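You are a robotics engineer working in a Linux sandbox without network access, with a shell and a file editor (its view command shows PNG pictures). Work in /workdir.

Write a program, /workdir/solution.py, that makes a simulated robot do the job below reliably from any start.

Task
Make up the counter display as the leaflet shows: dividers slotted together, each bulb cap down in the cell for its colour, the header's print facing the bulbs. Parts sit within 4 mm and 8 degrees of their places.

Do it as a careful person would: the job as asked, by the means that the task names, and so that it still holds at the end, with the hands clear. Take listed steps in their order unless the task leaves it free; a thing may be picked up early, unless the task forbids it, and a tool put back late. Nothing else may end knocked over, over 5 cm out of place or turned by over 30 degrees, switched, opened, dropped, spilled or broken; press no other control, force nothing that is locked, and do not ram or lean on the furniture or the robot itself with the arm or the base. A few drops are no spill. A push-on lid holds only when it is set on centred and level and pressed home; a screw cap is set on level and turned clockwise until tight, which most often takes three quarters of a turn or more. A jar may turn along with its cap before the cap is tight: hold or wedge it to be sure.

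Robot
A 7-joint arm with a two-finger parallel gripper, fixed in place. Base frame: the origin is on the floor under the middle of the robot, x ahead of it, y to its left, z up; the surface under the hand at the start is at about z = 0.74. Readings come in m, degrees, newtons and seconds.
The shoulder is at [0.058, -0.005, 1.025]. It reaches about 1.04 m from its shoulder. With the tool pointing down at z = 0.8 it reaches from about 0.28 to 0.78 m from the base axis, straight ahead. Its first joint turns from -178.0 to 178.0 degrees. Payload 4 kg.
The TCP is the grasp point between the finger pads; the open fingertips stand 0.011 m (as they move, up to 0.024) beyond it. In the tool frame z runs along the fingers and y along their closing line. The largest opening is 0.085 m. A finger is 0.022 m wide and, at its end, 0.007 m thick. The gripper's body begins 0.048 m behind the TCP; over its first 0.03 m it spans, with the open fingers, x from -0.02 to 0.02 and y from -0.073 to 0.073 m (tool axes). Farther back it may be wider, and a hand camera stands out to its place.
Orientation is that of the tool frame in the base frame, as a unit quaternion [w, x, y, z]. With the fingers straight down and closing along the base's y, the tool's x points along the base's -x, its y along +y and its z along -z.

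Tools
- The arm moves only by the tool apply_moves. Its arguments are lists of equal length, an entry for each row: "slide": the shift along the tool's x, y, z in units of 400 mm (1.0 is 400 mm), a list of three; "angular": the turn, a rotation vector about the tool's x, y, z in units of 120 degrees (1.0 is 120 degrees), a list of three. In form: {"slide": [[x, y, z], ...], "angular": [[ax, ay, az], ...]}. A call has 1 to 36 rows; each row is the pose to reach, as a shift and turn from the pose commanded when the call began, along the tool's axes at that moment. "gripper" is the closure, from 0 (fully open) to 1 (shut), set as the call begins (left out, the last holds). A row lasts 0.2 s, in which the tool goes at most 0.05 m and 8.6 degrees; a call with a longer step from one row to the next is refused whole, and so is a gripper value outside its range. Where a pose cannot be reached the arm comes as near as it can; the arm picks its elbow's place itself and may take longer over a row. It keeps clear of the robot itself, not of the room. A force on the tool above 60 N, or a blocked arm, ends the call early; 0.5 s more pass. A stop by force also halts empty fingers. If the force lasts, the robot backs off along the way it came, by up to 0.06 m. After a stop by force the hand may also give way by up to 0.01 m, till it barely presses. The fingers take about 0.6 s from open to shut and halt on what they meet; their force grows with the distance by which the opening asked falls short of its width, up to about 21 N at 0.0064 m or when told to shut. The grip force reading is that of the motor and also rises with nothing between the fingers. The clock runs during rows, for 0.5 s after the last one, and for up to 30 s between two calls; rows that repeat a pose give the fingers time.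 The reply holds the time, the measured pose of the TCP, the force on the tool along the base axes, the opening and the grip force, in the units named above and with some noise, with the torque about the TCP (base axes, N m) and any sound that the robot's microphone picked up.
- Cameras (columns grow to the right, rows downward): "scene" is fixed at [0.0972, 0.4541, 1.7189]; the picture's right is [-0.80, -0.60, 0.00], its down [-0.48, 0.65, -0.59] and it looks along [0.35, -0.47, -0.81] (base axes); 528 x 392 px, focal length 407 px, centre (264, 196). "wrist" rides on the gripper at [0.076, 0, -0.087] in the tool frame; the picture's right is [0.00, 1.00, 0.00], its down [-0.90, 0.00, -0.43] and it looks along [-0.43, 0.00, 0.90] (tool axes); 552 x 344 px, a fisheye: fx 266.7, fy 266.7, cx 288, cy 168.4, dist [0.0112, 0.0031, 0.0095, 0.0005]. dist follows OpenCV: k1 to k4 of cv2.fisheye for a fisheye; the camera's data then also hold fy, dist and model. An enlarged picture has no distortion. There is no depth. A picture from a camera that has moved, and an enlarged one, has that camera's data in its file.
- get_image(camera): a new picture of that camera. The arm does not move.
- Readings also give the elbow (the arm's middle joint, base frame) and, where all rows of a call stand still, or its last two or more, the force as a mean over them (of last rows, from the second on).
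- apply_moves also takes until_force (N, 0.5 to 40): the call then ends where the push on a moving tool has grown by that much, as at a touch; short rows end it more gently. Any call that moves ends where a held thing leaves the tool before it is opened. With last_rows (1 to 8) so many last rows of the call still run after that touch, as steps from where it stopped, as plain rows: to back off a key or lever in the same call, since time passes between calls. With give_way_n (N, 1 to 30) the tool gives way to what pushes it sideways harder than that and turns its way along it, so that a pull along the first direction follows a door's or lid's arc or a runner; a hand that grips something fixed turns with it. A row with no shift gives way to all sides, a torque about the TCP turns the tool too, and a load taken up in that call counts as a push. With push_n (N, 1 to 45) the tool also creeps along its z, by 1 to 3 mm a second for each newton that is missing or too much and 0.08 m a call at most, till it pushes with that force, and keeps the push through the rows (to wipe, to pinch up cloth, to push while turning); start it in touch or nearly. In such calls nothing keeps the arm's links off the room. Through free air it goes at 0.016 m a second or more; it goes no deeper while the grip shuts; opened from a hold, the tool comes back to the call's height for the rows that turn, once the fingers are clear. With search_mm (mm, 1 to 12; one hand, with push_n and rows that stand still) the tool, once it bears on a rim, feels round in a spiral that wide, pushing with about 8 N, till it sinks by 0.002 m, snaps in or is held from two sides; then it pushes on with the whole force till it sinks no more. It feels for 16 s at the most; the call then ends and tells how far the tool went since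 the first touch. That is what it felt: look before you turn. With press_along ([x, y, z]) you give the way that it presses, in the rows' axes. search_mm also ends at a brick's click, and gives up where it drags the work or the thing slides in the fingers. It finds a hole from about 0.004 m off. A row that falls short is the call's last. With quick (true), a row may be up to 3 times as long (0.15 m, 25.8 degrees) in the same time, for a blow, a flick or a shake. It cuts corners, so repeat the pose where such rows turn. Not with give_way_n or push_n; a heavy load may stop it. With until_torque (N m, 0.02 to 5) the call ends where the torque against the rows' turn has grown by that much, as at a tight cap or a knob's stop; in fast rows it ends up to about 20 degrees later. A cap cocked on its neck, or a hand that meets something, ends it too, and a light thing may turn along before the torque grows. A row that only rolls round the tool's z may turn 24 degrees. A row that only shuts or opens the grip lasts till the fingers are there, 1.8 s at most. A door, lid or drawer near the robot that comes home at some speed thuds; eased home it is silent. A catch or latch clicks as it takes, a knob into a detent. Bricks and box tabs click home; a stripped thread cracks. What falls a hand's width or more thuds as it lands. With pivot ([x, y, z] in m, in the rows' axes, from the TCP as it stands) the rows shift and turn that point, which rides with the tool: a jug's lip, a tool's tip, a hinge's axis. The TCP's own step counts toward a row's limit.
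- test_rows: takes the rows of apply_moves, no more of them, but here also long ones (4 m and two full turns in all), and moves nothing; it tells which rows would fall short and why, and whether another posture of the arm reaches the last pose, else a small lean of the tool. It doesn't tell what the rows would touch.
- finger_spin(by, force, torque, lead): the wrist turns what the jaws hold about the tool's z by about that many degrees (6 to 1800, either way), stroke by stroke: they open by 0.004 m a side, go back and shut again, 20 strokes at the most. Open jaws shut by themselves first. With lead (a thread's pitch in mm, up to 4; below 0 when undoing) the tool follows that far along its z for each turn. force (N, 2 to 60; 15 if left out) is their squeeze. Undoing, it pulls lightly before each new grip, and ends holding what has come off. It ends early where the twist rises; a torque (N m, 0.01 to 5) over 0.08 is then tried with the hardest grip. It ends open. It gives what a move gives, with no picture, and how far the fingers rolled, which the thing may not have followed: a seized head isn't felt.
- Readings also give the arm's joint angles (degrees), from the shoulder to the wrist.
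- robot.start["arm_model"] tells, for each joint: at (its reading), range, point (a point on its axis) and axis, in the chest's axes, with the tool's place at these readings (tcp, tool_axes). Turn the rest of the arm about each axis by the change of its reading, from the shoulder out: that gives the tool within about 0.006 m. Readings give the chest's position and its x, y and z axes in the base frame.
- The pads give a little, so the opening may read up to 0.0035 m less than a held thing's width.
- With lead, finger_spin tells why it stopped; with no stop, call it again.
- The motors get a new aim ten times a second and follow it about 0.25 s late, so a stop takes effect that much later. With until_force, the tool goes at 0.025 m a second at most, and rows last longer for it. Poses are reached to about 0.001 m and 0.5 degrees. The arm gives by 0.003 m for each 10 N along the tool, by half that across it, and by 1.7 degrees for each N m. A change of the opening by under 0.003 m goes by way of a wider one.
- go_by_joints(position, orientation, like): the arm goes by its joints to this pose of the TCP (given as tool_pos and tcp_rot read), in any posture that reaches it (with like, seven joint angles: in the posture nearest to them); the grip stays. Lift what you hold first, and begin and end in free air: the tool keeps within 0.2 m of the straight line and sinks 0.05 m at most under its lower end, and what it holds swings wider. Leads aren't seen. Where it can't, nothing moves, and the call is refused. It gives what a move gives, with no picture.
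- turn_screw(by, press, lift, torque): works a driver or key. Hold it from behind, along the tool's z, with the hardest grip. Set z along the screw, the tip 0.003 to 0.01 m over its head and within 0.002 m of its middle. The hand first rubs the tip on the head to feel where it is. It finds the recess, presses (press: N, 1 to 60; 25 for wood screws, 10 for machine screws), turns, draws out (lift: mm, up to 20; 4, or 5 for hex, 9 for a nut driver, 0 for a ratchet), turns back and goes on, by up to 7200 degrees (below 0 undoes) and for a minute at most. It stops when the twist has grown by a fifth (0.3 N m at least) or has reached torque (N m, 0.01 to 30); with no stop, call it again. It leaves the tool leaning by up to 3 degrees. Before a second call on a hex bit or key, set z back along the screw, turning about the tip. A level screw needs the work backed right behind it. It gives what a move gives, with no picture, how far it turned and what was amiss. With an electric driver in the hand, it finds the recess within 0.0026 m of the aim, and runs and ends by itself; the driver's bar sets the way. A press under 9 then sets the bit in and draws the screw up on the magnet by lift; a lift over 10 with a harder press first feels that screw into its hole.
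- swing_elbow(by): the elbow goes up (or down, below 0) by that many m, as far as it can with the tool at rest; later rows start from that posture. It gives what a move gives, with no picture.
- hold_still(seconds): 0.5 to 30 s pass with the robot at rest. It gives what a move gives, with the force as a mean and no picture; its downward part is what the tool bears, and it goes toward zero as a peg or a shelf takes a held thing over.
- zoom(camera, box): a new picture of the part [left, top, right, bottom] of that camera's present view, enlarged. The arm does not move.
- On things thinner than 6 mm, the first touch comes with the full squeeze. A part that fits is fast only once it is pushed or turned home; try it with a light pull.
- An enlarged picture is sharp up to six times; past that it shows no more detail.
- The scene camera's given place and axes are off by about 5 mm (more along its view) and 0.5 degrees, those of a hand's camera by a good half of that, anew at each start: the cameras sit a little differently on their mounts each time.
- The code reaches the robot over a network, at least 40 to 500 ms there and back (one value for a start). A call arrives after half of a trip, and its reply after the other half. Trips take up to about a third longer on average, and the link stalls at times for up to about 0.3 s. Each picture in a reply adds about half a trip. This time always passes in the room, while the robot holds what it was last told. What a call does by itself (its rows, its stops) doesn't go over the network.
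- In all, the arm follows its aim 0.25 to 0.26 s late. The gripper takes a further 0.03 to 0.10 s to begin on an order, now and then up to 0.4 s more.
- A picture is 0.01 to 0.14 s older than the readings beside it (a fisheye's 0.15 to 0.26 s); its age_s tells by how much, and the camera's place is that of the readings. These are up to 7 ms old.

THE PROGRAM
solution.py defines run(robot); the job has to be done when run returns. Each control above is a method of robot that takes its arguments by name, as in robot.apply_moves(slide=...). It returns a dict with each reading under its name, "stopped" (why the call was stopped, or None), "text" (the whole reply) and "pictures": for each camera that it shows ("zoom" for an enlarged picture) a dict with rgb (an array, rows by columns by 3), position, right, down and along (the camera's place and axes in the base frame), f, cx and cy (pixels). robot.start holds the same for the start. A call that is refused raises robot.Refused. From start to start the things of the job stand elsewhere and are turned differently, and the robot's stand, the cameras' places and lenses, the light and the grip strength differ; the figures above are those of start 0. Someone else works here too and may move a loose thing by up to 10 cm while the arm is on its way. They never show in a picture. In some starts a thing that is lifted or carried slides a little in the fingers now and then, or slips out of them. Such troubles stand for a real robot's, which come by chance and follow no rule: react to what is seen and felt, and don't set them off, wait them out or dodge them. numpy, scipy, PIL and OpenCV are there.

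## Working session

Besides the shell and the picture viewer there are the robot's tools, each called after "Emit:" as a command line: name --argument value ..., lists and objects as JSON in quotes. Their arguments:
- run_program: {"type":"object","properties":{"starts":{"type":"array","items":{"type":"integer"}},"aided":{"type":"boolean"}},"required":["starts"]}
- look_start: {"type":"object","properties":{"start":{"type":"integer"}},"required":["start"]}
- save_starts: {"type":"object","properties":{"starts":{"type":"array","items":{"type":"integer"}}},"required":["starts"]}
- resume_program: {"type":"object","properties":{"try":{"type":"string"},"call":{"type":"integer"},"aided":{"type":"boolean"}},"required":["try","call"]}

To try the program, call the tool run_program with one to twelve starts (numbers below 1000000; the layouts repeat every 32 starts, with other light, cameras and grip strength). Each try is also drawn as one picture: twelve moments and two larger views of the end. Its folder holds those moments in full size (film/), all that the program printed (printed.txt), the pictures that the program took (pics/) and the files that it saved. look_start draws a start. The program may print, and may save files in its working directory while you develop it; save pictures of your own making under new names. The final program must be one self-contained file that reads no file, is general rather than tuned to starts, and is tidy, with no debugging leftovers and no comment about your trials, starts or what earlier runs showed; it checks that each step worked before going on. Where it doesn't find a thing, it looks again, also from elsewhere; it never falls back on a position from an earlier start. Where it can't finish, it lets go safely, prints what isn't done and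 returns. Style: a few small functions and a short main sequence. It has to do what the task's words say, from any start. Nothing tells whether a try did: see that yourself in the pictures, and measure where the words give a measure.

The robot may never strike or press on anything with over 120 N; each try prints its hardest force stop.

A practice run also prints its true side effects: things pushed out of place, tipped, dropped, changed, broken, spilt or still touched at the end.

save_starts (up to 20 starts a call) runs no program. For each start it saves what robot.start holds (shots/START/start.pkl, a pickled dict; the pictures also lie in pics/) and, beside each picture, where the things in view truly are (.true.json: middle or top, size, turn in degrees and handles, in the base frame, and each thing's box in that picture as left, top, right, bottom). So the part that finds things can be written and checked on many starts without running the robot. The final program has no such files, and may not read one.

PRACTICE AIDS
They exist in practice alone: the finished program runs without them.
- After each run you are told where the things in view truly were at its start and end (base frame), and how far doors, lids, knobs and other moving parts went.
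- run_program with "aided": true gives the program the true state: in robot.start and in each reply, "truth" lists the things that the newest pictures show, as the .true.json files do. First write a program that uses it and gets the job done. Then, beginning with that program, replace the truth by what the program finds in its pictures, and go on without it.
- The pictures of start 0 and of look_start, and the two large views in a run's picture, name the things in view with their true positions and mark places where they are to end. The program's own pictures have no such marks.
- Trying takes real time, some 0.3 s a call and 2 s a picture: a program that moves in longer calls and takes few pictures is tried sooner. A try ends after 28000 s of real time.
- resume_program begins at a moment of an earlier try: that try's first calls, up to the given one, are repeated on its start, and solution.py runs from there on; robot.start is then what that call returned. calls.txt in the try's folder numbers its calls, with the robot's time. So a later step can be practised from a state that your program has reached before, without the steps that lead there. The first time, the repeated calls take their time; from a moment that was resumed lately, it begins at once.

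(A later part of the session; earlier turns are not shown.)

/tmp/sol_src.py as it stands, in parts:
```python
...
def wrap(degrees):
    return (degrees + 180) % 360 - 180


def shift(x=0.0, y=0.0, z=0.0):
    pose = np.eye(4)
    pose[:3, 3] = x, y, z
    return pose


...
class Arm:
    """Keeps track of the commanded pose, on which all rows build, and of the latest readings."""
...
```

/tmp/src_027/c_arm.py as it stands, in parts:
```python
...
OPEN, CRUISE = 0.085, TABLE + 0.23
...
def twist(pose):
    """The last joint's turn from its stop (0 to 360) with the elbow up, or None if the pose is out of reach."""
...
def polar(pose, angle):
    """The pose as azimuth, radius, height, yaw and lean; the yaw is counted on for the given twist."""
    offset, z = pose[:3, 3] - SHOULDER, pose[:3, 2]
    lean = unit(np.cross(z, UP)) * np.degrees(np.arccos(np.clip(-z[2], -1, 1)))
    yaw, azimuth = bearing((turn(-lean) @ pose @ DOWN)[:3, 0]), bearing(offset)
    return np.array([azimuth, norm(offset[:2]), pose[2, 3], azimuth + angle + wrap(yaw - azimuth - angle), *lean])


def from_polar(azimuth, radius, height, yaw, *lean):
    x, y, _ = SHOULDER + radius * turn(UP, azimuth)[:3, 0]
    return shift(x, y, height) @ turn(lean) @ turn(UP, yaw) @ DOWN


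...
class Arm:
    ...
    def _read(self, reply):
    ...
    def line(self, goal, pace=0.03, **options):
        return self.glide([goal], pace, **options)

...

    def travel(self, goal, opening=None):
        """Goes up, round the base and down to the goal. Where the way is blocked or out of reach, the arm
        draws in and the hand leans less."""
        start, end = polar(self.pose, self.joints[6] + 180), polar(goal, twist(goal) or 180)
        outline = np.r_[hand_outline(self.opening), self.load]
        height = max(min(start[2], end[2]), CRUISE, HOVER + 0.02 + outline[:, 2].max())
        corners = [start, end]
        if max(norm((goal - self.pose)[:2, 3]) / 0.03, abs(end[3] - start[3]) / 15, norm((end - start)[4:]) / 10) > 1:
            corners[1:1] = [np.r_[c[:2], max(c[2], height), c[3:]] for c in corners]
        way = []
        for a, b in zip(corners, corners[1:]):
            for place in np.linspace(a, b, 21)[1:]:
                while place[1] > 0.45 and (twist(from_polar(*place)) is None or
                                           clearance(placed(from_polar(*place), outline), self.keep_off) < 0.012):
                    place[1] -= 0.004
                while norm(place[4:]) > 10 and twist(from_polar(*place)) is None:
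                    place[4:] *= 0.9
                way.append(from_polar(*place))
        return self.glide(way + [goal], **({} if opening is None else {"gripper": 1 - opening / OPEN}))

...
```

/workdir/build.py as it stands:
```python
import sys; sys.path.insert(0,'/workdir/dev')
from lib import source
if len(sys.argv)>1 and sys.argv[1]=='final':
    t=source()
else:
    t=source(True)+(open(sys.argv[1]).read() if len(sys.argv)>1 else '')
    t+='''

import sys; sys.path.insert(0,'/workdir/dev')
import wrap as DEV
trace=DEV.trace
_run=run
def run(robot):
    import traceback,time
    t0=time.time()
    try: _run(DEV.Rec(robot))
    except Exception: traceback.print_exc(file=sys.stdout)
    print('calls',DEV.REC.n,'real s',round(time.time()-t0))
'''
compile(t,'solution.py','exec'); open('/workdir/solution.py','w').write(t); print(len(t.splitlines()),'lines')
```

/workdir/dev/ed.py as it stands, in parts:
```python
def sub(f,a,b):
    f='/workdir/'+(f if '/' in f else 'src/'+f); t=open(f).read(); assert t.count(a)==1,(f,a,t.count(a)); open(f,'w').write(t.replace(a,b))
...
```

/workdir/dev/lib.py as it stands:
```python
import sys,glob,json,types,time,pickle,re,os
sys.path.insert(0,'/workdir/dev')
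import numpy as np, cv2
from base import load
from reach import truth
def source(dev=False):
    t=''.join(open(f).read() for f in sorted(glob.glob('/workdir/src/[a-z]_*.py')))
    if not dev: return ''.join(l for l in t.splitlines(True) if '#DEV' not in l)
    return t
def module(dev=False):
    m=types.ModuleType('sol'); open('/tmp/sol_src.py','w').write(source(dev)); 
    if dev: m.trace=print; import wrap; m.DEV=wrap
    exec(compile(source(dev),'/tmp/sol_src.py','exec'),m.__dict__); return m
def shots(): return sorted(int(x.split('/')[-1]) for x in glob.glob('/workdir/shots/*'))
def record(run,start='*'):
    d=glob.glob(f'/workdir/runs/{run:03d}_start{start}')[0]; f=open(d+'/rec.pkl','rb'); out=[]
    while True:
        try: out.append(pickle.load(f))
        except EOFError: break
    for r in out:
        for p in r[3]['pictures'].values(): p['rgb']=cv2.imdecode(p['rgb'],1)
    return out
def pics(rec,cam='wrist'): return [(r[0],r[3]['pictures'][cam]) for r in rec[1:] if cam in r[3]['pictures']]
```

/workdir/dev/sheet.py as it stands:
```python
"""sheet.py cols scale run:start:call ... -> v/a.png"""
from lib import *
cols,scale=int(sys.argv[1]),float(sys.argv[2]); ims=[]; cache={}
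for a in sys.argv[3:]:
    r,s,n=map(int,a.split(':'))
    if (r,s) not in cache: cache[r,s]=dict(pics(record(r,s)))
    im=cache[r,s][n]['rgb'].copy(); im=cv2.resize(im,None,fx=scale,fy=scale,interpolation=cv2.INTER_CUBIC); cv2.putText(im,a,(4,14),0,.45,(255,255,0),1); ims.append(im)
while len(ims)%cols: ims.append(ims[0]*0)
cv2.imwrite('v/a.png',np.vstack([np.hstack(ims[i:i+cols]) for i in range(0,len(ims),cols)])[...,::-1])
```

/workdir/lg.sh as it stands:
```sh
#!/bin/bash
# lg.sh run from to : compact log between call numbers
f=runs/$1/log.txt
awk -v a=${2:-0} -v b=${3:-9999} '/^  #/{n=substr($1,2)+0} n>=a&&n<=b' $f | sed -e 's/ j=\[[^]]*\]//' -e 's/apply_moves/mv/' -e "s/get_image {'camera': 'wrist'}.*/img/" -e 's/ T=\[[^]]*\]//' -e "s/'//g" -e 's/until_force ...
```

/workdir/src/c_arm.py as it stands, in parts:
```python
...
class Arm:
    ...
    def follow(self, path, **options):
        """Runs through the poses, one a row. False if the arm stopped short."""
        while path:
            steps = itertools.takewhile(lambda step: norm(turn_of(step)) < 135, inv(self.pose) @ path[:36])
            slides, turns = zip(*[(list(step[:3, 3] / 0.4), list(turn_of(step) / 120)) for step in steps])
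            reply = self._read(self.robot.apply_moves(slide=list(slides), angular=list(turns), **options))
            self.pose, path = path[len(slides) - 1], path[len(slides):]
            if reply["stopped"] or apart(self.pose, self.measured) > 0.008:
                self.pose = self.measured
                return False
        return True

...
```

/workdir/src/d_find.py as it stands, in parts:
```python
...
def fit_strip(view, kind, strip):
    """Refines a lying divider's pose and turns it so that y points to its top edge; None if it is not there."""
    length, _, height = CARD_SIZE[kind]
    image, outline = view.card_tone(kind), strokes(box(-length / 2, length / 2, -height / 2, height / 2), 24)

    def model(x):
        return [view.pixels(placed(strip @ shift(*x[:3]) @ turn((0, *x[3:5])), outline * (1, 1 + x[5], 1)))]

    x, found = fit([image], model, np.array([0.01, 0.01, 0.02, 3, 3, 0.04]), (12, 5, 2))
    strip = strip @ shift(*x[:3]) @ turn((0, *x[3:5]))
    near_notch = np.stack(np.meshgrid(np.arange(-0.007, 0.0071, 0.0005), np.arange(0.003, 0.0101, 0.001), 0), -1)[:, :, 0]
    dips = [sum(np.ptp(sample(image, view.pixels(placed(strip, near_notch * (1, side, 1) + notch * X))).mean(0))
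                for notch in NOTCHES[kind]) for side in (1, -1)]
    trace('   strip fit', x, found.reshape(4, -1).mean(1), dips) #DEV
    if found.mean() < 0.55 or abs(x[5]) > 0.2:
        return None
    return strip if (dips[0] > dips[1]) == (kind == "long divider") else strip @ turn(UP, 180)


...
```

Emit:
run_program --starts '[18]' --aided true

```text
start 18: the program ran to its end; ended at 82 s after 14 calls; force stops 0; side effects: none; picture: runs/030_start18/film.png
truly, at the start (base frame, m): display tray middle [0.438, 0.421, 0.769], turned 46.0 degrees; long divider middle [0.217, 0.582, 0.761], turned -41.0 degrees; long divider middle [0.244, 0.613, 0.761], turned -41.0 degrees; short divider middle [0.135, 0.486, 0.761], turned -41.0 degrees; short divider middle [0.162, 0.518, 0.761], turned -41.0 degrees; short divider middle [0.189, 0.55, 0.761], turned -41.0 degrees; header card middle [0.27, 0.644, 0.823], turned -41.0 degrees; yellow party bulb middle [0.676, 0.062, 0.776], turned -101.0 degrees; blue party bulb middle [0.657, 0.378, 0.776], turned 124.0 degrees; green party bulb middle [0.587, 0.029, 0.776], turned -109.0 degrees; red party bulb middle [0.238, 0.297, 0.776], turned -70.0 degrees; blue party bulb middle [0.573, 0.169, 0.78], turned -45.0 degrees; green party bulb middle [0.489, 0.048, 0.776], turned -83.0 degrees; red party bulb middle [0.431, 0.115, 0.776], turned 98.0 degrees; yellow party bulb middle [0.306, 0.254, 0.776], turned 79.0 degrees; green party bulb middle [0.354, 0.198, 0.776], turned -139.0 degrees
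truly, at the end (base frame, m): display tray middle [0.438, 0.421, 0.769], turned 46.0 degrees; long divider middle [0.217, 0.582, 0.761], turned -41.0 degrees; long divider middle [0.244, 0.613, 0.761], turned -41.0 degrees; short divider middle [0.135, 0.486, 0.761], turned -41.0 degrees; short divider middle [0.162, 0.518, 0.761], turned -41.0 degrees; short divider middle [0.189, 0.55, 0.761], turned -41.0 degrees; header card middle [0.27, 0.644, 0.823], turned -41.0 degrees; yellow party bulb middle [0.676, 0.062, 0.776], turned -101.0 degrees; blue party bulb middle [0.657, 0.378, 0.776], turned 124.0 degrees; green party bulb middle [0.587, 0.029, 0.776], turned -109.0 degrees; red party bulb middle [0.238, 0.297, 0.776], turned -70.0 degrees; blue party bulb middle [0.573, 0.169, 0.78], turned -45.0 degrees; green party bulb middle [0.489, 0.048, 0.776], turned -83.0 degrees; red party bulb middle [0.431, 0.115, 0.776], turned 98.0 degrees; yellow party bulb middle [0.306, 0.254, 0.776], turned 79.0 degrees; green party bulb middle [0.354, 0.198, 0.776], turned -139.0 degrees
[  0.   2. -20.  86.   0.  93. -90.] 90.00000000000001
refused [  20   30    0   70 -170  -80   90] it found no way there; nothing moved
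ok [ 20  30   0  70   0  80 -90] -> [  0.   2. -20.  86.   0.  93. -90.] 10.0 None 0.0005593979774718422 rce: 0.1 | joint angles: [0.1, 1.6, -19.9, 85.9, 0.2, 92.7, -90.2] | elbow: [0.0675, -0.0055, 1.445] | chest position: [-0.0, -0.0001, 1.0248] | chest axes: [[1.0, 0.0, 0.0], [0.0, 1.0, 0.0], [0.0, 0.0, 1.0]]
[  1.  24. -61.  78.  22.  89. 100.] 300.0
ok [  40   30    0   70 -170  -80  -60] -> [  24.   16.  -22.   79. -174.  -86.  -66.] 34.8 None 0.0005550242376552881 .1 | joint angles: [24.4, 16.1, -21.5, 78.8, -174.1, -86.3, -65.6] | elbow: [0.1667, 0.0425, 1.4309] | chest position: [-0.0, -0.0001, 1.0248] | chest axes: [[1.0, 0.0, 0.0], [0.0, 1.0, 0.0], [0.0, 0.0, 1.0]]
ok [ 40  30   0  70   0  80 120] -> [ 31.  15. -12.  79.   3.  86. 117.] 46.0 None 0.000507619505183195 rce: 0.0 | joint angles: [31.3, 15.3, -11.5, 79.0, 2.9, 86.1, 117.2] | elbow: [0.1585, 0.054, 1.432] | chest position: [-0.0, -0.0001, 1.0248] | chest axes: [[1.0, 0.0, 0.0], [0.0, 1.0, 0.0], [0.0, 0.0, 1.0]]
[ 12.  29.  20.  78. -10.  75.  29.] 199.99999999999997
ok [   0   30    0   70 -170  -80 -160] -> [  -6.   28.   -9.   78. -175.  -74. -164.] 64.4 None 0.000700000000000064 .0 | joint angles: [-5.8, 28.4, -9.2, 77.9, -175.4, -73.9, -163.6] | elbow: [0.258, -0.0243, 1.3953] | chest position: [-0.0, -0.0001, 1.0248] | chest axes: [[1.0, 0.0, 0.0], [0.0, 1.0, 0.0], [0.0, 0.0, 1.0]]
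ok [ 0 30  0 70  0 80 20] -> [-4. 28. -7. 78.  3. 74. 18.] 79.5 None 0.00041231056256178523 ce: 0.0 | joint angles: [-4.3, 28.5, -6.6, 77.5, 3.2, 74.4, 17.5] | elbow: [0.2587, -0.0215, 1.3959] | chest position: [-0.0, -0.0001, 1.0248] | chest axes: [[1.0, 0.0, 0.0], [0.0, 1.0, 0.0], [0.0, 0.0, 1.0]]
refused [  30   60  -45   58 -146  -73  100] it found no way there; nothing moved
ok [30 30  0 70  0 80  0] -> [ 13.   1. -17.  86.   0.  93.  -0.] 81.8 None 0.0005535495413390886 ce: 0.1 | joint angles: [13.2, 1.4, -17.2, 86.1, 0.5, 92.7, -0.4] | elbow: [0.0729, -0.0032, 1.4459] | chest position: [-0.0, -0.0001, 1.0248] | chest axes: [[1.0, 0.0, 0.0], [0.0, 1.0, 0.0], [0.0, 0.0, 1.0]]
calls 12 real s 29
```

```bash
cd /workdir && cat > /tmp/e.py <<'EOF'
import sys; sys.path.insert(0,'/workdir/dev')
from ed import *
sub('c_arm.py','''    def travel(self, goal, opening=None):''','''    def untangle(self):
        """Turns a wrist that has flipped over back to its usual posture, high up and near the base."""
        self.line(shift(z=max(0.01, CRUISE - self.pose[2, 3])) @ self.pose)
        azimuth, _, _, yaw, *_ = polar(self.pose, 180)
        for radius, height in ((0.42, 1.1), (0.36, 1.12), (0.48, 1.06)):
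            pose = from_polar(azimuth, radius, height, yaw, 0, 0, 0)
            self.line(shift(*(pose - self.pose)[:3, 3]) @ self.pose)
            with contextlib.suppress(self.robot.Refused):
                self._read(self.robot.go_by_joints(
                    position=list(pose[:3, 3]), orientation=list(np.roll(Rotation.from_matrix(pose[:3, :3]).as_quat(), 1)),
                    like=[azimuth, 20, 0, 80, 0, 80, twist(pose) - 180]))
                self.pose = self.measured
                return

    def travel(self, goal, opening=None):''')
sub('c_arm.py','''        start, end = polar(self.pose, self.joints[6] + 180), polar(goal, twist(goal) or 180)
''','''        if abs(self.joints[4]) > 110 or self.joints[5] < -20:
            trace('NOTE untangle', self.joints) #DEV
            self.untangle()
        start, end = polar(self.pose, self.joints[6] + 180), polar(goal, twist(goal) or 180)
''')
sub('d_find.py','''    if found.mean() < 0.55 or abs(x[5]) > 0.2:
''','''    if found.reshape(4, -1)[::2].mean(1).min() < 0.65 or abs(x[5]) > 0.2 or not max(dips) > max(0.12, 4 * min(dips)):
''')
sub('d_find.py','''    """Refines a lying divider's pose and turns it so that y points to its top edge; None if it is not there."""''',
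'''    """Refines a lying divider's pose and turns it so that y points to its top edge. None unless both long edges
    and the notches were found."""''')
EOF
python /tmp/e.py; python - <<'EOF'
import re,glob,numpy as np
J=np.array([list(map(int,m.split(','))) for f in glob.glob('/workdir/runs/0[12][079]_start*/log.txt') for m in re.findall(r' j=\[([-0-9, ]+)\]',open(f).read())])
print(len(J)); print(J.min(0),J.max(0)); print(np.percentile(J,[0.1,1,99,99.9],axis=0).round())
EOF
python build.py dev/x_drop.py
```

```text
4907
[ -85   -8  -78    2 -133   -5 -156] [105  76  86 140  64 112 164]
[[ -82.   -6.  -73.   18. -127.   -2. -154.]
 [ -61.    6.  -45.   21.  -66.   21. -142.]
 [  96.   73.   43.  135.   38.   98.  149.]
 [ 101.   75.   55.  139.   59.  106.  164.]]
1460 lines
```

Emit:
run_program --starts '[18,2,27,9]' --aided true

```text
start 18: the program ran to its end; ended at 620 s after 256 calls; force stops 0; side effects: none; picture: runs/031_start18/film.png
truly, at the start (base frame, m): display tray middle [0.438, 0.421, 0.769], turned 46.0 degrees; long divider middle [0.217, 0.582, 0.761], turned -41.0 degrees; long divider middle [0.244, 0.613, 0.761], turned -41.0 degrees; short divider middle [0.135, 0.486, 0.761], turned -41.0 degrees; short divider middle [0.162, 0.518, 0.761], turned -41.0 degrees; short divider middle [0.189, 0.55, 0.761], turned -41.0 degrees; header card middle [0.27, 0.644, 0.823], turned -41.0 degrees; yellow party bulb middle [0.676, 0.062, 0.776], turned -101.0 degrees; blue party bulb middle [0.657, 0.378, 0.776], turned 124.0 degrees; green party bulb middle [0.587, 0.029, 0.776], turned -109.0 degrees; red party bulb middle [0.238, 0.297, 0.776], turned -70.0 degrees; blue party bulb middle [0.573, 0.169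, 0.78], turned -45.0 degrees; green party bulb middle [0.489, 0.048, 0.776], turned -83.0 degrees; red party bulb middle [0.431, 0.115, 0.776], turned 98.0 degrees; yellow party bulb middle [0.306, 0.254, 0.776], turned 79.0 degrees; green party bulb middle [0.354, 0.198, 0.776], turned -139.0 degrees
truly, at the end (base frame, m): display tray middle [0.438, 0.421, 0.769], turned 46.0 degrees; long divider middle [0.418, 0.439, 0.775], turned 46.0 degrees; long divider middle [0.464, 0.398, 0.775], turned -134.0 degrees; short divider middle [0.134, 0.494, 0.761], turned -43.0 degrees; short divider middle [0.163, 0.525, 0.761], turned -43.0 degrees; short divider middle [0.188, 0.553, 0.765], turned -42.0 degrees; header card middle [0.28, 0.65, 0.823], turned -42.0 degrees; yellow party bulb middle [0.676, 0.062, 0.776], turned -101.0 degrees; blue party bulb middle [0.657, 0.378, 0.776], turned 124.0 degrees; green party bulb middle [0.587, 0.029, 0.776], turned -109.0 degrees; red party bulb middle [0.238, 0.297, 0.776], turned -70.0 degrees; blue party bulb middle [0.573, 0.169, 0.78], turned -45.0 degrees; green party bulb middle [0.489, 0.048, 0.776], turned -83.0 degrees; red party bulb middle [0.431, 0.115, 0.776], turned 98.0 degrees; yellow party bulb middle [0.306, 0.254, 0.776], turned 79.0 degrees; green party bulb middle [0.354, 0.198, 0.776], turned -139.0 degrees
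UNFINISHED a short divider could not be taken
long divider [ -0.9  30.8 775. ] 0 0.0
long divider [  1.5 -30.8 775. ] 0 -180.0
short divider [-158.7  273.3  761. ] 0 -89.0
short divider [-116.2  274.   761. ] 0 -89.0
short divider [-78.7 275.4 765. ] 22 -88.0
calls 251 real s 482

start 2: the program ran to its end; ended at 340 s after 149 calls; force stops 0; side effects: none; picture: runs/031_start2/film.png
truly, at the start (base frame, m): display tray middle [0.367, 0.421, 0.769], turned -56.0 degrees; long divider middle [0.22, 0.688, 0.761], turned -36.0 degrees; long divider middle [0.244, 0.722, 0.761], turned -36.0 degrees; short divider middle [0.146, 0.586, 0.761], turned -36.0 degrees; short divider middle [0.17, 0.62, 0.761], turned -36.0 degrees; short divider middle [0.195, 0.654, 0.761], turned -36.0 degrees; header card middle [0.268, 0.754, 0.823], turned -36.0 degrees; yellow party bulb middle [0.59, 0.233, 0.78], turned -46.0 degrees; blue party bulb middle [0.459, 0.057, 0.776], turned 156.0 degrees; green party bulb middle [0.731, 0.051, 0.776], turned 134.0 degrees; red party bulb middle [0.529, 0.01, 0.776], turned -145.0 degrees; blue party bulb middle [0.615, 0.414, 0.776], turned 146.0 degrees; green party bulb middle [0.718, 0.257, 0.776], turned -157.0 degrees; red party bulb middle [0.267, 0.159, 0.776], turned -3.0 degrees; yellow party bulb middle [0.685, -0.016, 0.776], turned -31.0 degrees; green party bulb middle [0.376, 0.114, 0.776], turned -157.0 degrees
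truly, at the end (base frame, m): display tray middle [0.368, 0.423, 0.769], turned -56.0 degrees; long divider middle [0.392, 0.438, 0.775], turned -56.0 degrees; long divider middle [0.341, 0.402, 0.775], turned -56.0 degrees; short divider middle [0.147, 0.587, 0.761], turned -37.0 degrees; short divider middle [0.172, 0.621, 0.761], turned -37.0 degrees; short divider middle [0.331, 0.471, 0.775], turned -145.0 degrees; header card middle [0.269, 0.753, 0.823], turned -36.0 degrees; yellow party bulb middle [0.59, 0.233, 0.78], turned -46.0 degrees; blue party bulb middle [0.459, 0.057, 0.776], turned 156.0 degrees; green party bulb middle [0.731, 0.051, 0.776], turned 134.0 degrees; red party bulb middle [0.529, 0.01, 0.776], turned -145.0 degrees; blue party bulb middle [0.615, 0.414, 0.776], turned 146.0 degrees; green party bulb middle [0.718, 0.257, 0.776], turned -157.0 degrees; red party bulb middle [0.267, 0.159, 0.776], turned -3.0 degrees; yellow party bulb middle [0.685, -0.016, 0.776], turned -31.0 degrees; green party bulb middle [0.376, 0.114, 0.776], turned -157.0 degrees
long divider [  1.   32.2 775. ] 0 0.0
long divider [  2.3 -30.2 775. ] 0 0.0
short divider [-259.5  -87.6  761. ] 0 19.0
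short divider [-273.8  -47.9  761. ] 0 19.0
short divider [-60.5   0.1 775. ] 0 -89.0
calls 149 real s 272

start 27: the program ran to its end; ended at 517 s after 222 calls; force stops 0; side effects: none; picture: runs/031_start27/film.png
truly, at the start (base frame, m): display tray middle [0.263, 0.509, 0.769], turned 45.0 degrees; long divider middle [0.054, 0.736, 0.761], turned -58.0 degrees; long divider middle [0.09, 0.758, 0.761], turned -58.0 degrees; short divider middle [-0.053, 0.67, 0.761], turned -58.0 degrees; short divider middle [-0.017, 0.692, 0.761], turned -58.0 degrees; short divider middle [0.019, 0.714, 0.761], turned -58.0 degrees; header card middle [0.124, 0.778, 0.823], turned -58.0 degrees; yellow party bulb middle [0.631, 0.09, 0.776], turned 81.0 degrees; blue party bulb middle [0.493, 0.035, 0.776], turned -35.0 degrees; green party bulb middle [0.729, 0.224, 0.776], turned -161.0 degrees; red party bulb middle [0.375, 0.394, 0.776], turned -90.0 degrees; blue party bulb middle [0.546, 0.412, 0.776], turned -43.0 degrees; green party bulb middle [0.306, 0.334, 0.776], turned 32.0 degrees; red party bulb middle [0.416, 0.122, 0.776], turned -99.0 degrees; yellow party bulb middle [0.638, 0.373, 0.776], turned -5.0 degrees; green party bulb middle [0.503, 0.152, 0.78], turned -45.0 degrees
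truly, at the end (base frame, m): display tray middle [0.264, 0.51, 0.769], turned 45.0 degrees; long divider middle [0.245, 0.531, 0.775], turned 45.0 degrees; long divider middle [0.288, 0.486, 0.775], turned -135.0 degrees; short divider middle [-0.053, 0.672, 0.761], turned -59.0 degrees; short divider middle [-0.017, 0.693, 0.761], turned -59.0 degrees; short divider middle [0.223, 0.465, 0.775], turned -46.0 degrees; header card middle [0.129, 0.781, 0.823], turned -59.0 degrees; yellow party bulb middle [0.631, 0.09, 0.776], turned 81.0 degrees; blue party bulb middle [0.493, 0.035, 0.776], turned -35.0 degrees; green party bulb middle [0.729, 0.224, 0.776], turned -161.0 degrees; red party bulb middle [0.375, 0.394, 0.776], turned -90.0 degrees; blue party bulb middle [0.546, 0.412, 0.776], turned -43.0 degrees; green party bulb middle [0.306, 0.334, 0.776], turned 32.0 degrees; red party bulb middle [0.416, 0.122, 0.776], turned -99.0 degrees; yellow party bulb middle [0.638, 0.373, 0.776], turned -5.0 degrees; green party bulb middle [0.503, 0.152, 0.78], turned -45.0 degrees
long divider [  1.4  32.2 775. ] 0 0.0
long divider [ -0. -30. 775.] 0 -180.0
short divider [-109.6  342.6  761. ] 0 -104.0
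short divider [-69.3 332.  761. ] 0 -104.0
short divider [-60.8   1.1 775. ] 0 -91.0
calls 220 real s 369

start 9: the program ran to its end; ended at 346 s after 151 calls; force stops 0; side effects: none; picture: runs/031_start9/film.png
truly, at the start (base frame, m): display tray middle [0.381, 0.355, 0.769], turned -42.0 degrees; long divider middle [0.229, 0.643, 0.761], turned -46.0 degrees; long divider middle [0.259, 0.672, 0.761], turned -46.0 degrees; short divider middle [0.139, 0.555, 0.761], turned -46.0 degrees; short divider middle [0.169, 0.584, 0.761], turned -46.0 degrees; short divider middle [0.199, 0.613, 0.761], turned -46.0 degrees; header card middle [0.287, 0.7, 0.823], turned -46.0 degrees; yellow party bulb middle [0.651, 0.358, 0.776], turned -81.0 degrees; blue party bulb middle [0.555, -0.021, 0.776], turned -137.0 degrees; green party bulb middle [0.629, -0.099, 0.776], turned 12.0 degrees; red party bulb middle [0.671, -0.033, 0.776], turned 61.0 degrees; blue party bulb middle [0.609, 0.134, 0.78], turned -45.0 degrees; green party bulb middle [0.708, 0.192, 0.776], turned 122.0 degrees; red party bulb middle [0.357, 0.155, 0.776], turned -168.0 degrees; yellow party bulb middle [0.498, 0.496, 0.776], turned 98.0 degrees; green party bulb middle [0.736, 0.042, 0.776], turned 179.0 degrees
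truly, at the end (base frame, m): display tray middle [0.382, 0.354, 0.769], turned -42.0 degrees; long divider middle [0.4, 0.374, 0.775], turned -42.0 degrees; long divider middle [0.359, 0.328, 0.775], turned -42.0 degrees; short divider middle [0.14, 0.557, 0.761], turned -47.0 degrees; short divider middle [0.333, 0.393, 0.775], turned -132.0 degrees; short divider middle [0.381, 0.317, 0.789], turned 38.0 degrees; header card middle [0.298, 0.7, 0.823], turned -47.0 degrees; yellow party bulb middle [0.651, 0.358, 0.776], turned -81.0 degrees; blue party bulb middle [0.555, -0.021, 0.776], turned -137.0 degrees; green party bulb middle [0.629, -0.099, 0.776], turned 12.0 degrees; red party bulb middle [0.671, -0.033, 0.776], turned 61.0 degrees; blue party bulb middle [0.609, 0.134, 0.78], turned -45.0 degrees; green party bulb middle [0.708, 0.192, 0.776], turned 122.0 degrees; red party bulb middle [0.357, 0.155, 0.776], turned -168.0 degrees; yellow party bulb middle [0.498, 0.496, 0.776], turned 98.0 degrees; green party bulb middle [0.736, 0.042, 0.776], turned 179.0 degrees
long divider [ -0.   30.8 775. ] 0 0.0
long divider [  0.3 -30.8 775. ] 0 0.0
short divider [-315.7   -7.2  761. ] 0 -5.0
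short divider [-62.5   0.1 775. ] 0 -90.0
short divider [ 24.  -24.3 789. ] 90 80.0
calls 151 real s 285
```

```bash
cd /workdir && python dev/ev.py 31 | sed -e 's/edge grip off \[[^]]*\]/eg/g' -e 's/top toward [-0-9]* slope [-0-9.]*//g' | cut -c1-1300; ./lg.sh 031_start9 112 140 150 | grep -v "GRIP\|TRUE strip"
```

```text
031_start2 (3 puts): #21 test drop rack 0.005; #25 card slipped; #44 short 16; #57 test drop rack -0.005; #61 card slipped; #96 test drop rack -0.005; #100 card slipped; #106 strip 0.86 [0.187 0.641 0.756] ; #109 eg; #115 flipped; #118 untangle [-17.3, 41.0, -62.3, 142.7, 149.6, 12.1, 29.8]; #123 strip 0.53 [0.38  0.367 0.79 ] ; #141 slid divider [-5.  -0.3  5.5] tilt 4; #143 short 4
031_start9 (3 puts): #22 test drop rack 0.005; #26 card slipped; #61 test drop rack -0.005; #65 card slipped; #99 test drop rack -0.005; #103 card slipped; #109 strip 0.86 [0.189 0.604 0.757] ; #111 eg; #116 flipped
031_start18 (2 puts): #22 test drop rack 0.005; #26 card slipped; #32 strip 0.87 [0.226 0.596 0.757] ; #34 eg; #40 flipped; #45 strip 0.67 [0.474 0.456 0.792] ; #61 untangle [32.9, 58.8, -43.6, 58.2, -147.3, -73.5, -105.0]; #68 slid divider [-3.   0.6  2. ] tilt 3; #72 untangle [25.8, 75.4, -85.0, 59.6, -105.1, -93.1, 141.1]; #86 test drop rack 0.005; #90 card slipped; #124 test drop rack -0.005; #128 card slipped
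031_start27 (3 puts): #21 test drop rack 0.005; #25 card slipped; #31 strip 0.88 [0.067 0.741 0.758] ; #34 eg; #40 flipped; #45 strip 0.73 [0.298 0.543 0.791] ; #61 slid divider [-2.9 -0.1 -0. ] tilt 0; #75 test drop rack 0.005; #79 card slipped; #85 strip 0.86 [0.076 0.747 0.756] ; #88 eg; #93 flipped; #98 strip 0.74 [0.334 0.577 0.792] ; #129 test drop rack -0.005; #133 card slipped; #139 strip 0.86 [0.005 0.705 0.756] ; #143 eg; #148 flipped; #153 strip 0.72 [0.31  0.541 0.79 ] ; #170 untangle [79.2, 49.4, 41.2, 71.5, 148.0, -70.5, 87.5]; #180 strip 0.77 [0.329 0.554 0.791] ; #183 eg; #188 slid divider [ -0.2  -0.2 -11.6] tilt 102; #193 strip 0.72 [0.299 0.53  0.79 ] 
  #112 mv {gripper: 1.0, rows: 1} t=256.9 p=[0.2615, 0.5345, 0.7767] F=[-1.2, -4.0, 6.7] w=0.0051 g=25.1  
  #113 mv {rows: 8} t=259.2 p=[0.2615, 0.5363, 0.8086] F=[0.0, -0.3, -0.2] w=0.0023 g=22.5  
  #114 mv {rows: 22} t=264.5 p=[0.4618, 0.3824, 0.8472] F=[0.5, -0.4, -1.0] w=0.0023 g=22.2  
  #115 img
   tray fit [-0.0002  0.0001  0.0502] [(15, 15), (20, 22), (24, 24), (20, 22), (42, 62)]
   held None tray [-0.0002  0.0001]
  #116 mv {uf: 3.0, rows: 9} t=267.5 p=[0.4618, 0.383, 0.8163] F=[-0.2, 0.5, -0.5] w=0.0023 g=22.1 stopped in row 9: force; the commanded pose now lie
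NOTE flipped
  #117 mv {rows: 7} t=269.7 p=[0.4538, 0.3896, 0.8172] F=[-1.0, -0.1, 0.8] w=0.0023 g=22.1  
  #118 mv {gripper: 0.588, rows: 1} t=270.8 p=[0.4533, 0.3898, 0.8177] F=[0.3, 0.3, 0.2] w=0.0348 g=0.0  
  #119 mv {rows: 5} t=272.5 p=[0.4521, 0.408, 0.8622] F=[-0.2, 0.2, 0.1] w=0.0348 g=0.1  
  #120 mv {rows: 19} t=277.1 p=[0.3717, 0.3307, 0.9282] F=[-0.1, -0.4, 0.1] w=0.0348 g=0.1  
  #121 img
   strip none 0.38323823
  #122 mv {rows: 15} t=281.6 p=[0.3659, 0.3249, 1.0219] F=[-1.0, 0.0, 0.4] w=0.0348 g=0.0  
  #123 img
   stray 0.56605166 [0.3043 0.4312 0.79  ]
  #124 mv {rows: 17} t=288.4 p=[0.3272, 0.4094, 0.9288] F=[-0.5, 1.1, 0.2] w=0.0348 g=0.0  
  #125 img
   strip fit [-0.0012  0.0086  0.0183 -0.2334 -0.1303  0.0014] [0.     0.9167 0.875  0.9167] [np.float32(0.07847827), np.float32(0.23073184)]
   strip none 0.501246
  #126 mv {rows: 15} t=293.1 p=[0.2072, 0.6217, 1.022] F=[1.3, 0.2, -0.2] w=0.0348 g=0.1  
  #127 img
   stray 0.44140315 [0.3411 0.7535 0.774 ]
  #128 mv {rows: 9} t=298.2 p=[0.3466, 0.7274, 0.914] F=[-0.4, 0.2, -0.2] w=0.0348 g=0.1  
  #129 img
   strip none 0.43609822
  #130 mv {rows: 19} t=303.5 p=[0.3026, 0.5364, 1.0108] F=[0.2, -0.4, -0.5] w=0.0348 g=0.0  
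  #131 mv {rows: 8} t=305.8 p=[0.2843, 0.4758, 1.0232] F=[-0.1, -0.6, -0.4] w=0.0348 g=0.0  
  #132 img
   stray 0.48705065 [0.2943 0.4257 0.774 ]
  #133 mv {rows: 17} t=312.9 p=[0.3172, 0.4047, 0.912] F=[-0.2, -0.3, -0.3] w=0.0348 g=0.0  
  #134 img
   strip fit [ 0.0122  0.0091  0.0327 19.8512  0.2488  0.0022] [0.     0.75   0.3333 1.    ] [np.float32(0.01868391), np.float32(0.059608594)]
   strip none 0.52963334
  #135 mv {rows: 10} t=316.5 p=[0.2217, 0.6099, 0.9622] F=[-0.1, -1.3, -0.6] w=0.0348 g=0.0  
  #136 img
   rack [0.44, 0.15, 0.13] 0.04252058325093862
  #137 mv {gripper: 0.776, rows: 10} t=319.9 p=[0.1642, 0.5926, 0.8325] F=[1.0, 0.2, -0.1] w=0.0188 g=0.0  
  #138 img
   card fit [0.0004 0.0225] 42 42
   end -1 False 3.0 0.3567698 -0.12870728969573972
   TRUE card err mm [ 0.1 -0.9  0. ] yaw -0.1 tilt 0
  #139 mv {uf: 4.0, rows: 10} t=323.0 p=[0.1608, 0.5958, 0.7869] F=[0.6, 0.6, -0.4] w=0.0188 g=0.0  
  #140 mv {gripper: 1.0, rows: 1} t=324.1 p=[0.1609, 0.596, 0.7871] F=[0.3, 1.0, -0.6] w=0.0024 g=22.0  
```

```bash
cd /workdir && python dev/sheet.py 2 1.2 31:9:115 31:9:121 31:9:123 31:9:125; ./lg.sh 031_start18 58 76 130 | grep -v "GRIP\|TRUE\|img\|fit"; ./lg.sh 031_start18 128 150 130 | grep -v "GRIP\|img\| mv "
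```

```text
  #58 mv {rows: 9} t=154.9 p=[0.4409, 0.4934, 0.8142] F=[-0.5, 0.2, 0.3] w=0.0056 g=0.0  
  #59 mv {uf: 4.0, rows: 4} t=156.5 p=[0.4438, 0.4952, 0.833] F=[-0.9, 0.3, 0.2] w=0.0056 g=0.1  
  #60 mv {gripper: 1.0, rows: 1} t=157.6 p=[0.4437, 0.4951, 0.8325] F=[-0.6, 0.1, 0.2] w=0.0024 g=32.7  
  #61 mv {rows: 7} t=159.8 p=[0.443, 0.495, 0.8625] F=[0.1, 0.7, 0.3] w=0.0024 g=32.9  
NOTE untangle [32.9, 58.8, -43.6, 58.2, -147.3, -73.5, -105.0]
  #62 mv {rows: 7} t=161.9 p=[0.4432, 0.4946, 0.9694] F=[-0.5, -0.1, 0.0] w=0.0024 g=32.5  
  #63 mv {rows: 12} t=165.1 p=[0.3179, 0.3328, 1.1] F=[0.3, -0.1, 0.0] w=0.0024 g=32.5  
  #64 mv {rows: 6} t=167.3 p=[0.2815, 0.2844, 1.1196] F=[-0.4, -0.6, 0.1] w=0.0024 g=33.0  
  #65 mv {rows: 8} t=170.0 p=[0.3546, 0.3799, 1.0591] F=[0.8, 0.0, 0.0] w=0.0024 g=31.9  
  #66 mv {rows: 17} t=174.6 p=[0.4019, 0.429, 1.0155] F=[1.3, 0.0, 0.1] w=0.0024 g=32.7  
  #67 mv {rows: 22} t=179.7 p=[0.4552, 0.478, 0.8662] F=[0.0, 0.0, 0.4] w=0.0024 g=32.4  
   end 1 True -3.2 0.33036643 0.06191436946392061
   held [-0.0023 -0.      0.    ] tray [-0.0003  0.0003]
  #69 mv {uf: 4.0, rows: 9} t=182.9 p=[0.456, 0.4792, 0.8233] F=[-0.4, 0.3, -0.6] w=0.0024 g=32.4  
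  #70 mv {uf: 5.0, rows: 9} t=185.7 p=[0.4555, 0.4793, 0.801] F=[0.6, 0.9, 1.6] w=0.0024 g=32.4 stopped in row 9: force; the comma
   short of seat -0.00027777009763674254
  #71 mv {gripper: 0.847, rows: 1} t=187.1 p=[0.4554, 0.4791, 0.8009] F=[0.4, 0.3, -0.2] w=0.0129 g=0.1  
  #72 mv {rows: 5} t=188.8 p=[0.4555, 0.4791, 0.8507] F=[-0.5, -0.3, 0.1] w=0.0129 g=0.0  
NOTE untangle [25.8, 75.4, -85.0, 59.6, -105.1, -93.1, 141.1]
  #73 mv {rows: 7} t=191.0 p=[0.455, 0.4781, 0.9711] F=[-0.5, -0.5, 0.1] w=0.0129 g=0.1  
  #74 mv {rows: 11} t=194.0 p=[0.3266, 0.3215, 1.0983] F=[0.0, 0.3, 0.0] w=0.0129 g=0.1  
  #75 mv {rows: 6} t=196.2 p=[0.2885, 0.2754, 1.1178] F=[-0.3, 0.1, -0.8] w=0.0129 g=0.0  
  #76 mv {rows: 8} t=198.8 p=[0.3651, 0.3685, 1.0588] F=[0.3, -0.2, -0.8] w=0.0129 g=0.1  
  #128 hold_still {seconds: 1.0} t=322.3 p=[0.1743, 0.5587, 0.8007] F=[-0.4, -0.1, -0.1] w=0.0199 g=0.1  
NOTE card slipped
   stray 0.62783027 [0.1847 0.5478 0.742 ]
   strip fit [ 0.     -0.0047  0.0161 -0.101   2.629  -0.3929] [0.9167 0.375  1.     0.3333] [np.float32(0.04257314), np.float32(0
   strip none 0.6243055
   stray 0.7208768 [0.181  0.5495 0.742 ]
   strip fit [-0.0008 -0.0035  0.0156  0.044   2.6634 -0.394 ] [0.9167 0.375  1.     0.3333] [np.float32(0.025528014), np.float32(
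   strip none 0.6218465
   stray 0.4943302 [0.3761 0.4127 0.742 ]
   strip none 0.41558713
   rack [0.72, 0.29, 0.1] 0.0028284271247461927
   card fit [-0.0003  0.1104] 19 40
   stray 0.67079663 [0.1834 0.5472 0.742 ]
```

View /workdir/v/a.png

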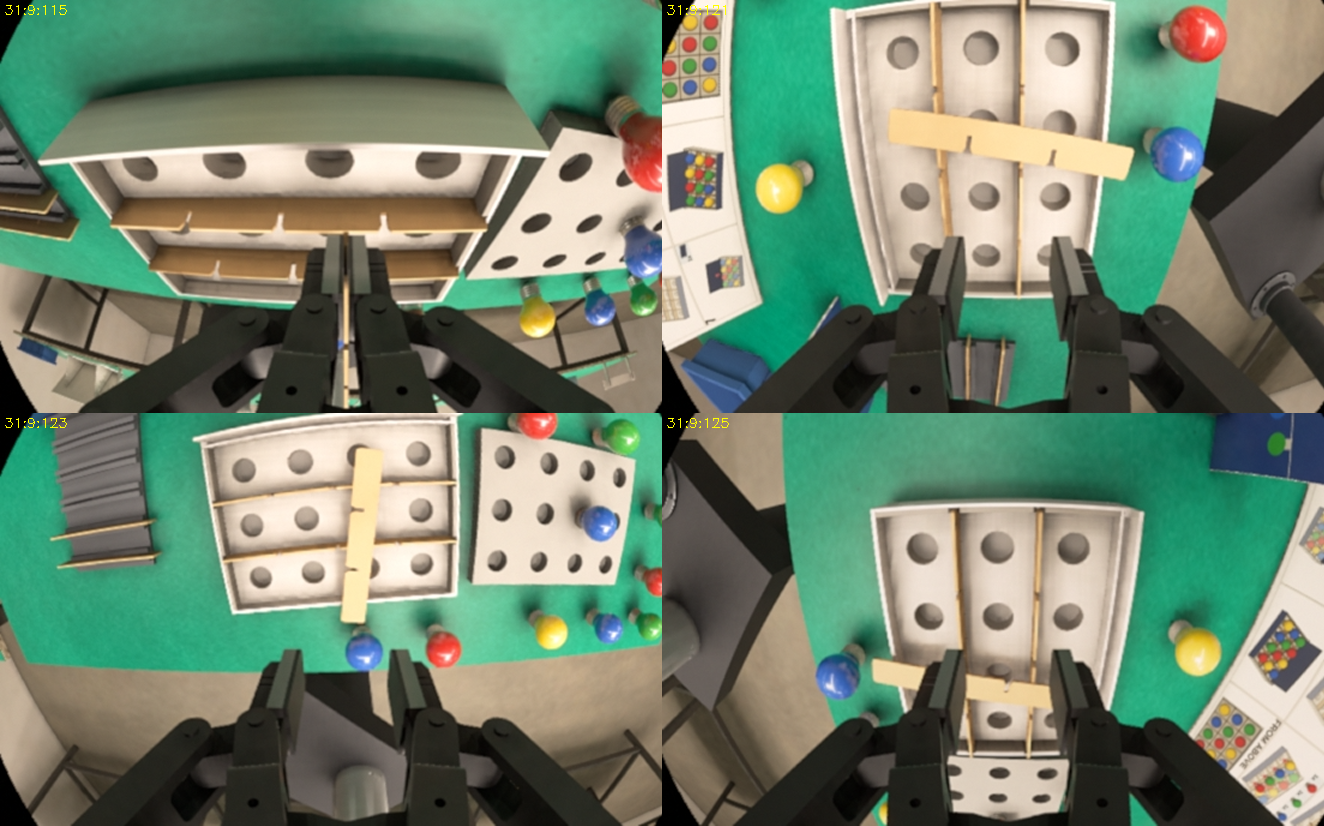

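```bash
cd /workdir && cat > dev/x_flip.py <<'EOF'


def run(robot):
    arm = Arm(robot)
    def go(pose, like):
        try:
            r = robot.go_by_joints(position=list(pose[:3, 3]), orientation=list(np.roll(Rotation.from_matrix(pose[:3, :3]).as_quat(), 1)), like=like)
            arm._read(r); arm.pose = arm.measured
            return True
        except robot.Refused as e:
            return False
    for tw, sign in ((255, -1), (140, -1), (320, 1), (60, 1), (200, -1)):
        ok = False
        for r, z in ((0.42, 1.1), (0.5, 1.0), (0.46, 1.05), (0.38, 1.05)):
            pose = from_polar(30, r, z, 30 + tw, 0, 0, 0)
            arm.travel(pose)
            if go(pose, [30, 30, 0, 70, sign * 160, -80, wrap(tw)]) and arm.joints[5] < 0:
                ok = True; break
        print('flipped', ok, r, z, np.round(arm.joints))
        if not ok: continue
        arm.line(from_polar(30, 0.58, 0.9, 30 + tw, 0, 0, 0)); arm.line(from_polar(30, 0.45, 1.08, 30 + tw, 0, 0, 0))
        print('  at', np.round(arm.joints)); n = 0
        for t2, r, z in itertools.product((tw, 180, 90, 270), (0.45, 0.55, 0.35), (1.08, 1.0, 1.16)):
            pose = from_polar(30, r, z, 30 + t2, 0, 0, 0); n += 1
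            if twist(pose) is not None and go(pose, [30, 30, 0, 70, 0, 80, t2 - 180]):
                print('  unflip', n, t2, r, z, np.round(arm.joints))
                if arm.joints[5] > 0: break
        else: print('  failed'); break
EOF
python build.py dev/x_flip.py; awk '/^  #/{n=substr($1,2)+0} n>=62&&n<=80' runs/031_start18/log.txt | grep "j=\[[-0-9]" | sed -e 's/apply_moves//' -e 's/ t=.* p=/ p=/' -e 's/ F=.* j=/ j=/' | cut -c1-90; grep -h go_by runs/031*/log.txt | cut -c1-60,200-420
```

```text
1447 lines
  #62  {'rows': 7} p=[0.4432, 0.4946, 0.9694] j=[35, 54, -45, 47, -150, -88, -102]  
  #63  {'rows': 12} p=[0.3179, 0.3328, 1.1] j=[12, 23, -57, 78, -166, -87, -103]  
  #64  {'rows': 6} p=[0.2815, 0.2844, 1.1196] j=[0, 13, -60, 85, -174, -87, -96]  
  #65  {'rows': 8} p=[0.3546, 0.3799, 1.0591] j=[20, 32, -52, 73, -160, -85, -105]  
  #66  {'rows': 17} p=[0.4019, 0.429, 1.0155] j=[22, 52, -76, 63, -132, -95, 10]  
  #67  {'rows': 22} p=[0.4552, 0.478, 0.8662] j=[26, 74, -85, 58, -106, -94, 142]  
  #69  {'until_force': 4.0, 'rows': 9} p=[0.456, 0.4792, 0.8233] j=[26, 78, -85, 61, -103,
  #70  {'until_force': 5.0, 'rows': 9} p=[0.4555, 0.4793, 0.801] j=[26, 80, -84, 61, -102,
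  #71  {'gripper': 0.847, 'rows': 1} p=[0.4554, 0.4791, 0.8009] j=[25, 80, -84, 62, -102, 
  #72  {'rows': 5} p=[0.4555, 0.4791, 0.8507] j=[26, 75, -85, 60, -105, -93, 141]  
  #73  {'rows': 7} p=[0.455, 0.4781, 0.9711] j=[30, 67, -88, 47, -109, -104, 147]  
  #74  {'rows': 11} p=[0.3266, 0.3215, 1.0983] j=[6, 45, -98, 79, -134, -104, 132]  
  #75  {'rows': 6} p=[0.2885, 0.2754, 1.1178] j=[-3, 41, -106, 86, -140, -104, 130]  
  #76  {'rows': 8} p=[0.3651, 0.3685, 1.0588] j=[13, 50, -92, 73, -128, -102, 135]  
  #77 go_by_joints {'position': [np.float64(0.3650985780271805), np.float64(0.370560194416
  #78  {'rows': 22} p=[0.5513, 0.3492, 0.8884] j=[24, 50, -26, 63, 21, 71, 131]  
  #80  {'rows': 14} p=[0.265, 0.6229, 0.9625] j=[64, 57, -29, 35, 24, 92, 124]  
  #77 go_by_joints {'position': [np.float64(0.36509857802718 np.float64(0.39319467956150583), np.float64(-5.630039601776831e-17)], 'like': [np.float64(50.533864888224976), 20, 0, 80, 0, 80, np.float64(-4.227008245027946)]} t=214.0 p=[0.3651, 0.3706, 1.0603] F=[-0.6, -0.1, 0.7] T=[
  #121 go_by_joints {'position': [np.float64(0.3225076416459, np.float64(0.9702207619273523), np.float64(1.4831842074951406e-17)], 'like': [np.float64(51.31647711386225), 20, 0, 80, 0, 80, np.float64(156.71900934027502)]} t=291.6 p=[0.3222, 0.3278, 1.0999] F=[-0.1, 0.4, 0.4] T=[0.
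  #175 go_by_joints {'position': [np.float64(0.3051452701188), np.float64(-0.46046253943356413), np.float64(-5.4354670673061377e-17)], 'like': [np.float64(59.28824531185191), 20, 0, 80, 0, 80, np.float64(-114.12216201997053)]} t=412.2 p=[0.305, 0.4126, 1.06] F=[0.1, -0.7, -0.1] T=
```

Emit:
run_program --starts '[18]' --aided true

```text
start 18: the program ran to its end; ended at 230 s after 32 calls; force stops 0; side effects: none; picture: runs/032_start18/film.png
truly, at the start (base frame, m): display tray middle [0.438, 0.421, 0.769], turned 46.0 degrees; long divider middle [0.217, 0.582, 0.761], turned -41.0 degrees; long divider middle [0.244, 0.613, 0.761], turned -41.0 degrees; short divider middle [0.135, 0.486, 0.761], turned -41.0 degrees; short divider middle [0.162, 0.518, 0.761], turned -41.0 degrees; short divider middle [0.189, 0.55, 0.761], turned -41.0 degrees; header card middle [0.27, 0.644, 0.823], turned -41.0 degrees; yellow party bulb middle [0.676, 0.062, 0.776], turned -101.0 degrees; blue party bulb middle [0.657, 0.378, 0.776], turned 124.0 degrees; green party bulb middle [0.587, 0.029, 0.776], turned -109.0 degrees; red party bulb middle [0.238, 0.297, 0.776], turned -70.0 degrees; blue party bulb middle [0.573, 0.169, 0.78], turned -45.0 degrees; green party bulb middle [0.489, 0.048, 0.776], turned -83.0 degrees; red party bulb middle [0.431, 0.115, 0.776], turned 98.0 degrees; yellow party bulb middle [0.306, 0.254, 0.776], turned 79.0 degrees; green party bulb middle [0.354, 0.198, 0.776], turned -139.0 degrees
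truly, at the end (base frame, m): display tray middle [0.438, 0.421, 0.769], turned 46.0 degrees; long divider middle [0.217, 0.582, 0.761], turned -41.0 degrees; long divider middle [0.244, 0.613, 0.761], turned -41.0 degrees; short divider middle [0.135, 0.486, 0.761], turned -41.0 degrees; short divider middle [0.162, 0.518, 0.761], turned -41.0 degrees; short divider middle [0.189, 0.55, 0.761], turned -41.0 degrees; header card middle [0.27, 0.644, 0.823], turned -41.0 degrees; yellow party bulb middle [0.676, 0.062, 0.776], turned -101.0 degrees; blue party bulb middle [0.657, 0.378, 0.776], turned 124.0 degrees; green party bulb middle [0.587, 0.029, 0.776], turned -109.0 degrees; red party bulb middle [0.238, 0.297, 0.776], turned -70.0 degrees; blue party bulb middle [0.573, 0.169, 0.78], turned -45.0 degrees; green party bulb middle [0.489, 0.048, 0.776], turned -83.0 degrees; red party bulb middle [0.431, 0.115, 0.776], turned 98.0 degrees; yellow party bulb middle [0.306, 0.254, 0.776], turned 79.0 degrees; green party bulb middle [0.354, 0.198, 0.776], turned -139.0 degrees
flipped True 0.5 1.0 [  20.   29.  -16.   78. -172.  -74. -111.]
  at [   7.   23.  -36.   76. -167.  -86. -117.]
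  unflip 1 255 0.45 1.08 [ 22.  20. -12.  77.   4.  84.  72.]
flipped True 0.42 1.1 [  17.   16.  -18.   79. -175.  -86.  136.]
  at [   7.   23.  -35.   76. -168.  -85.  129.]
  unflip 1 140 0.45 1.08 [ 27.  19.  -4.  77.   1.  84. -41.]
flipped True 0.5 1.0 [ 37.  28.  11.  79. 175. -74. -36.]
  at [ 54.  21.  35.  78. 168. -86. -29.]
  unflip 1 320 0.45 1.08 [ 24.  20.  -9.  77.   3.  84. 137.]
flipped True 0.42 1.1 [ 43.  15.  17.  80. 176. -86.  64.]
  at [ 51.  20.  32.  78. 170. -84.  70.]
  unflip 1 60 0.45 1.08 [  22.   20.  -11.   77.    4.   84. -123.]
flipped True 0.42 1.1 [  16.   16.  -20.   79. -175.  -86. -165.]
  at [  18.   20.  -18.   76. -174.  -84. -166.]
  unflip 1 200 0.45 1.08 [25. 20. -7. 76.  2. 84. 18.]
calls 30 real s 78
```

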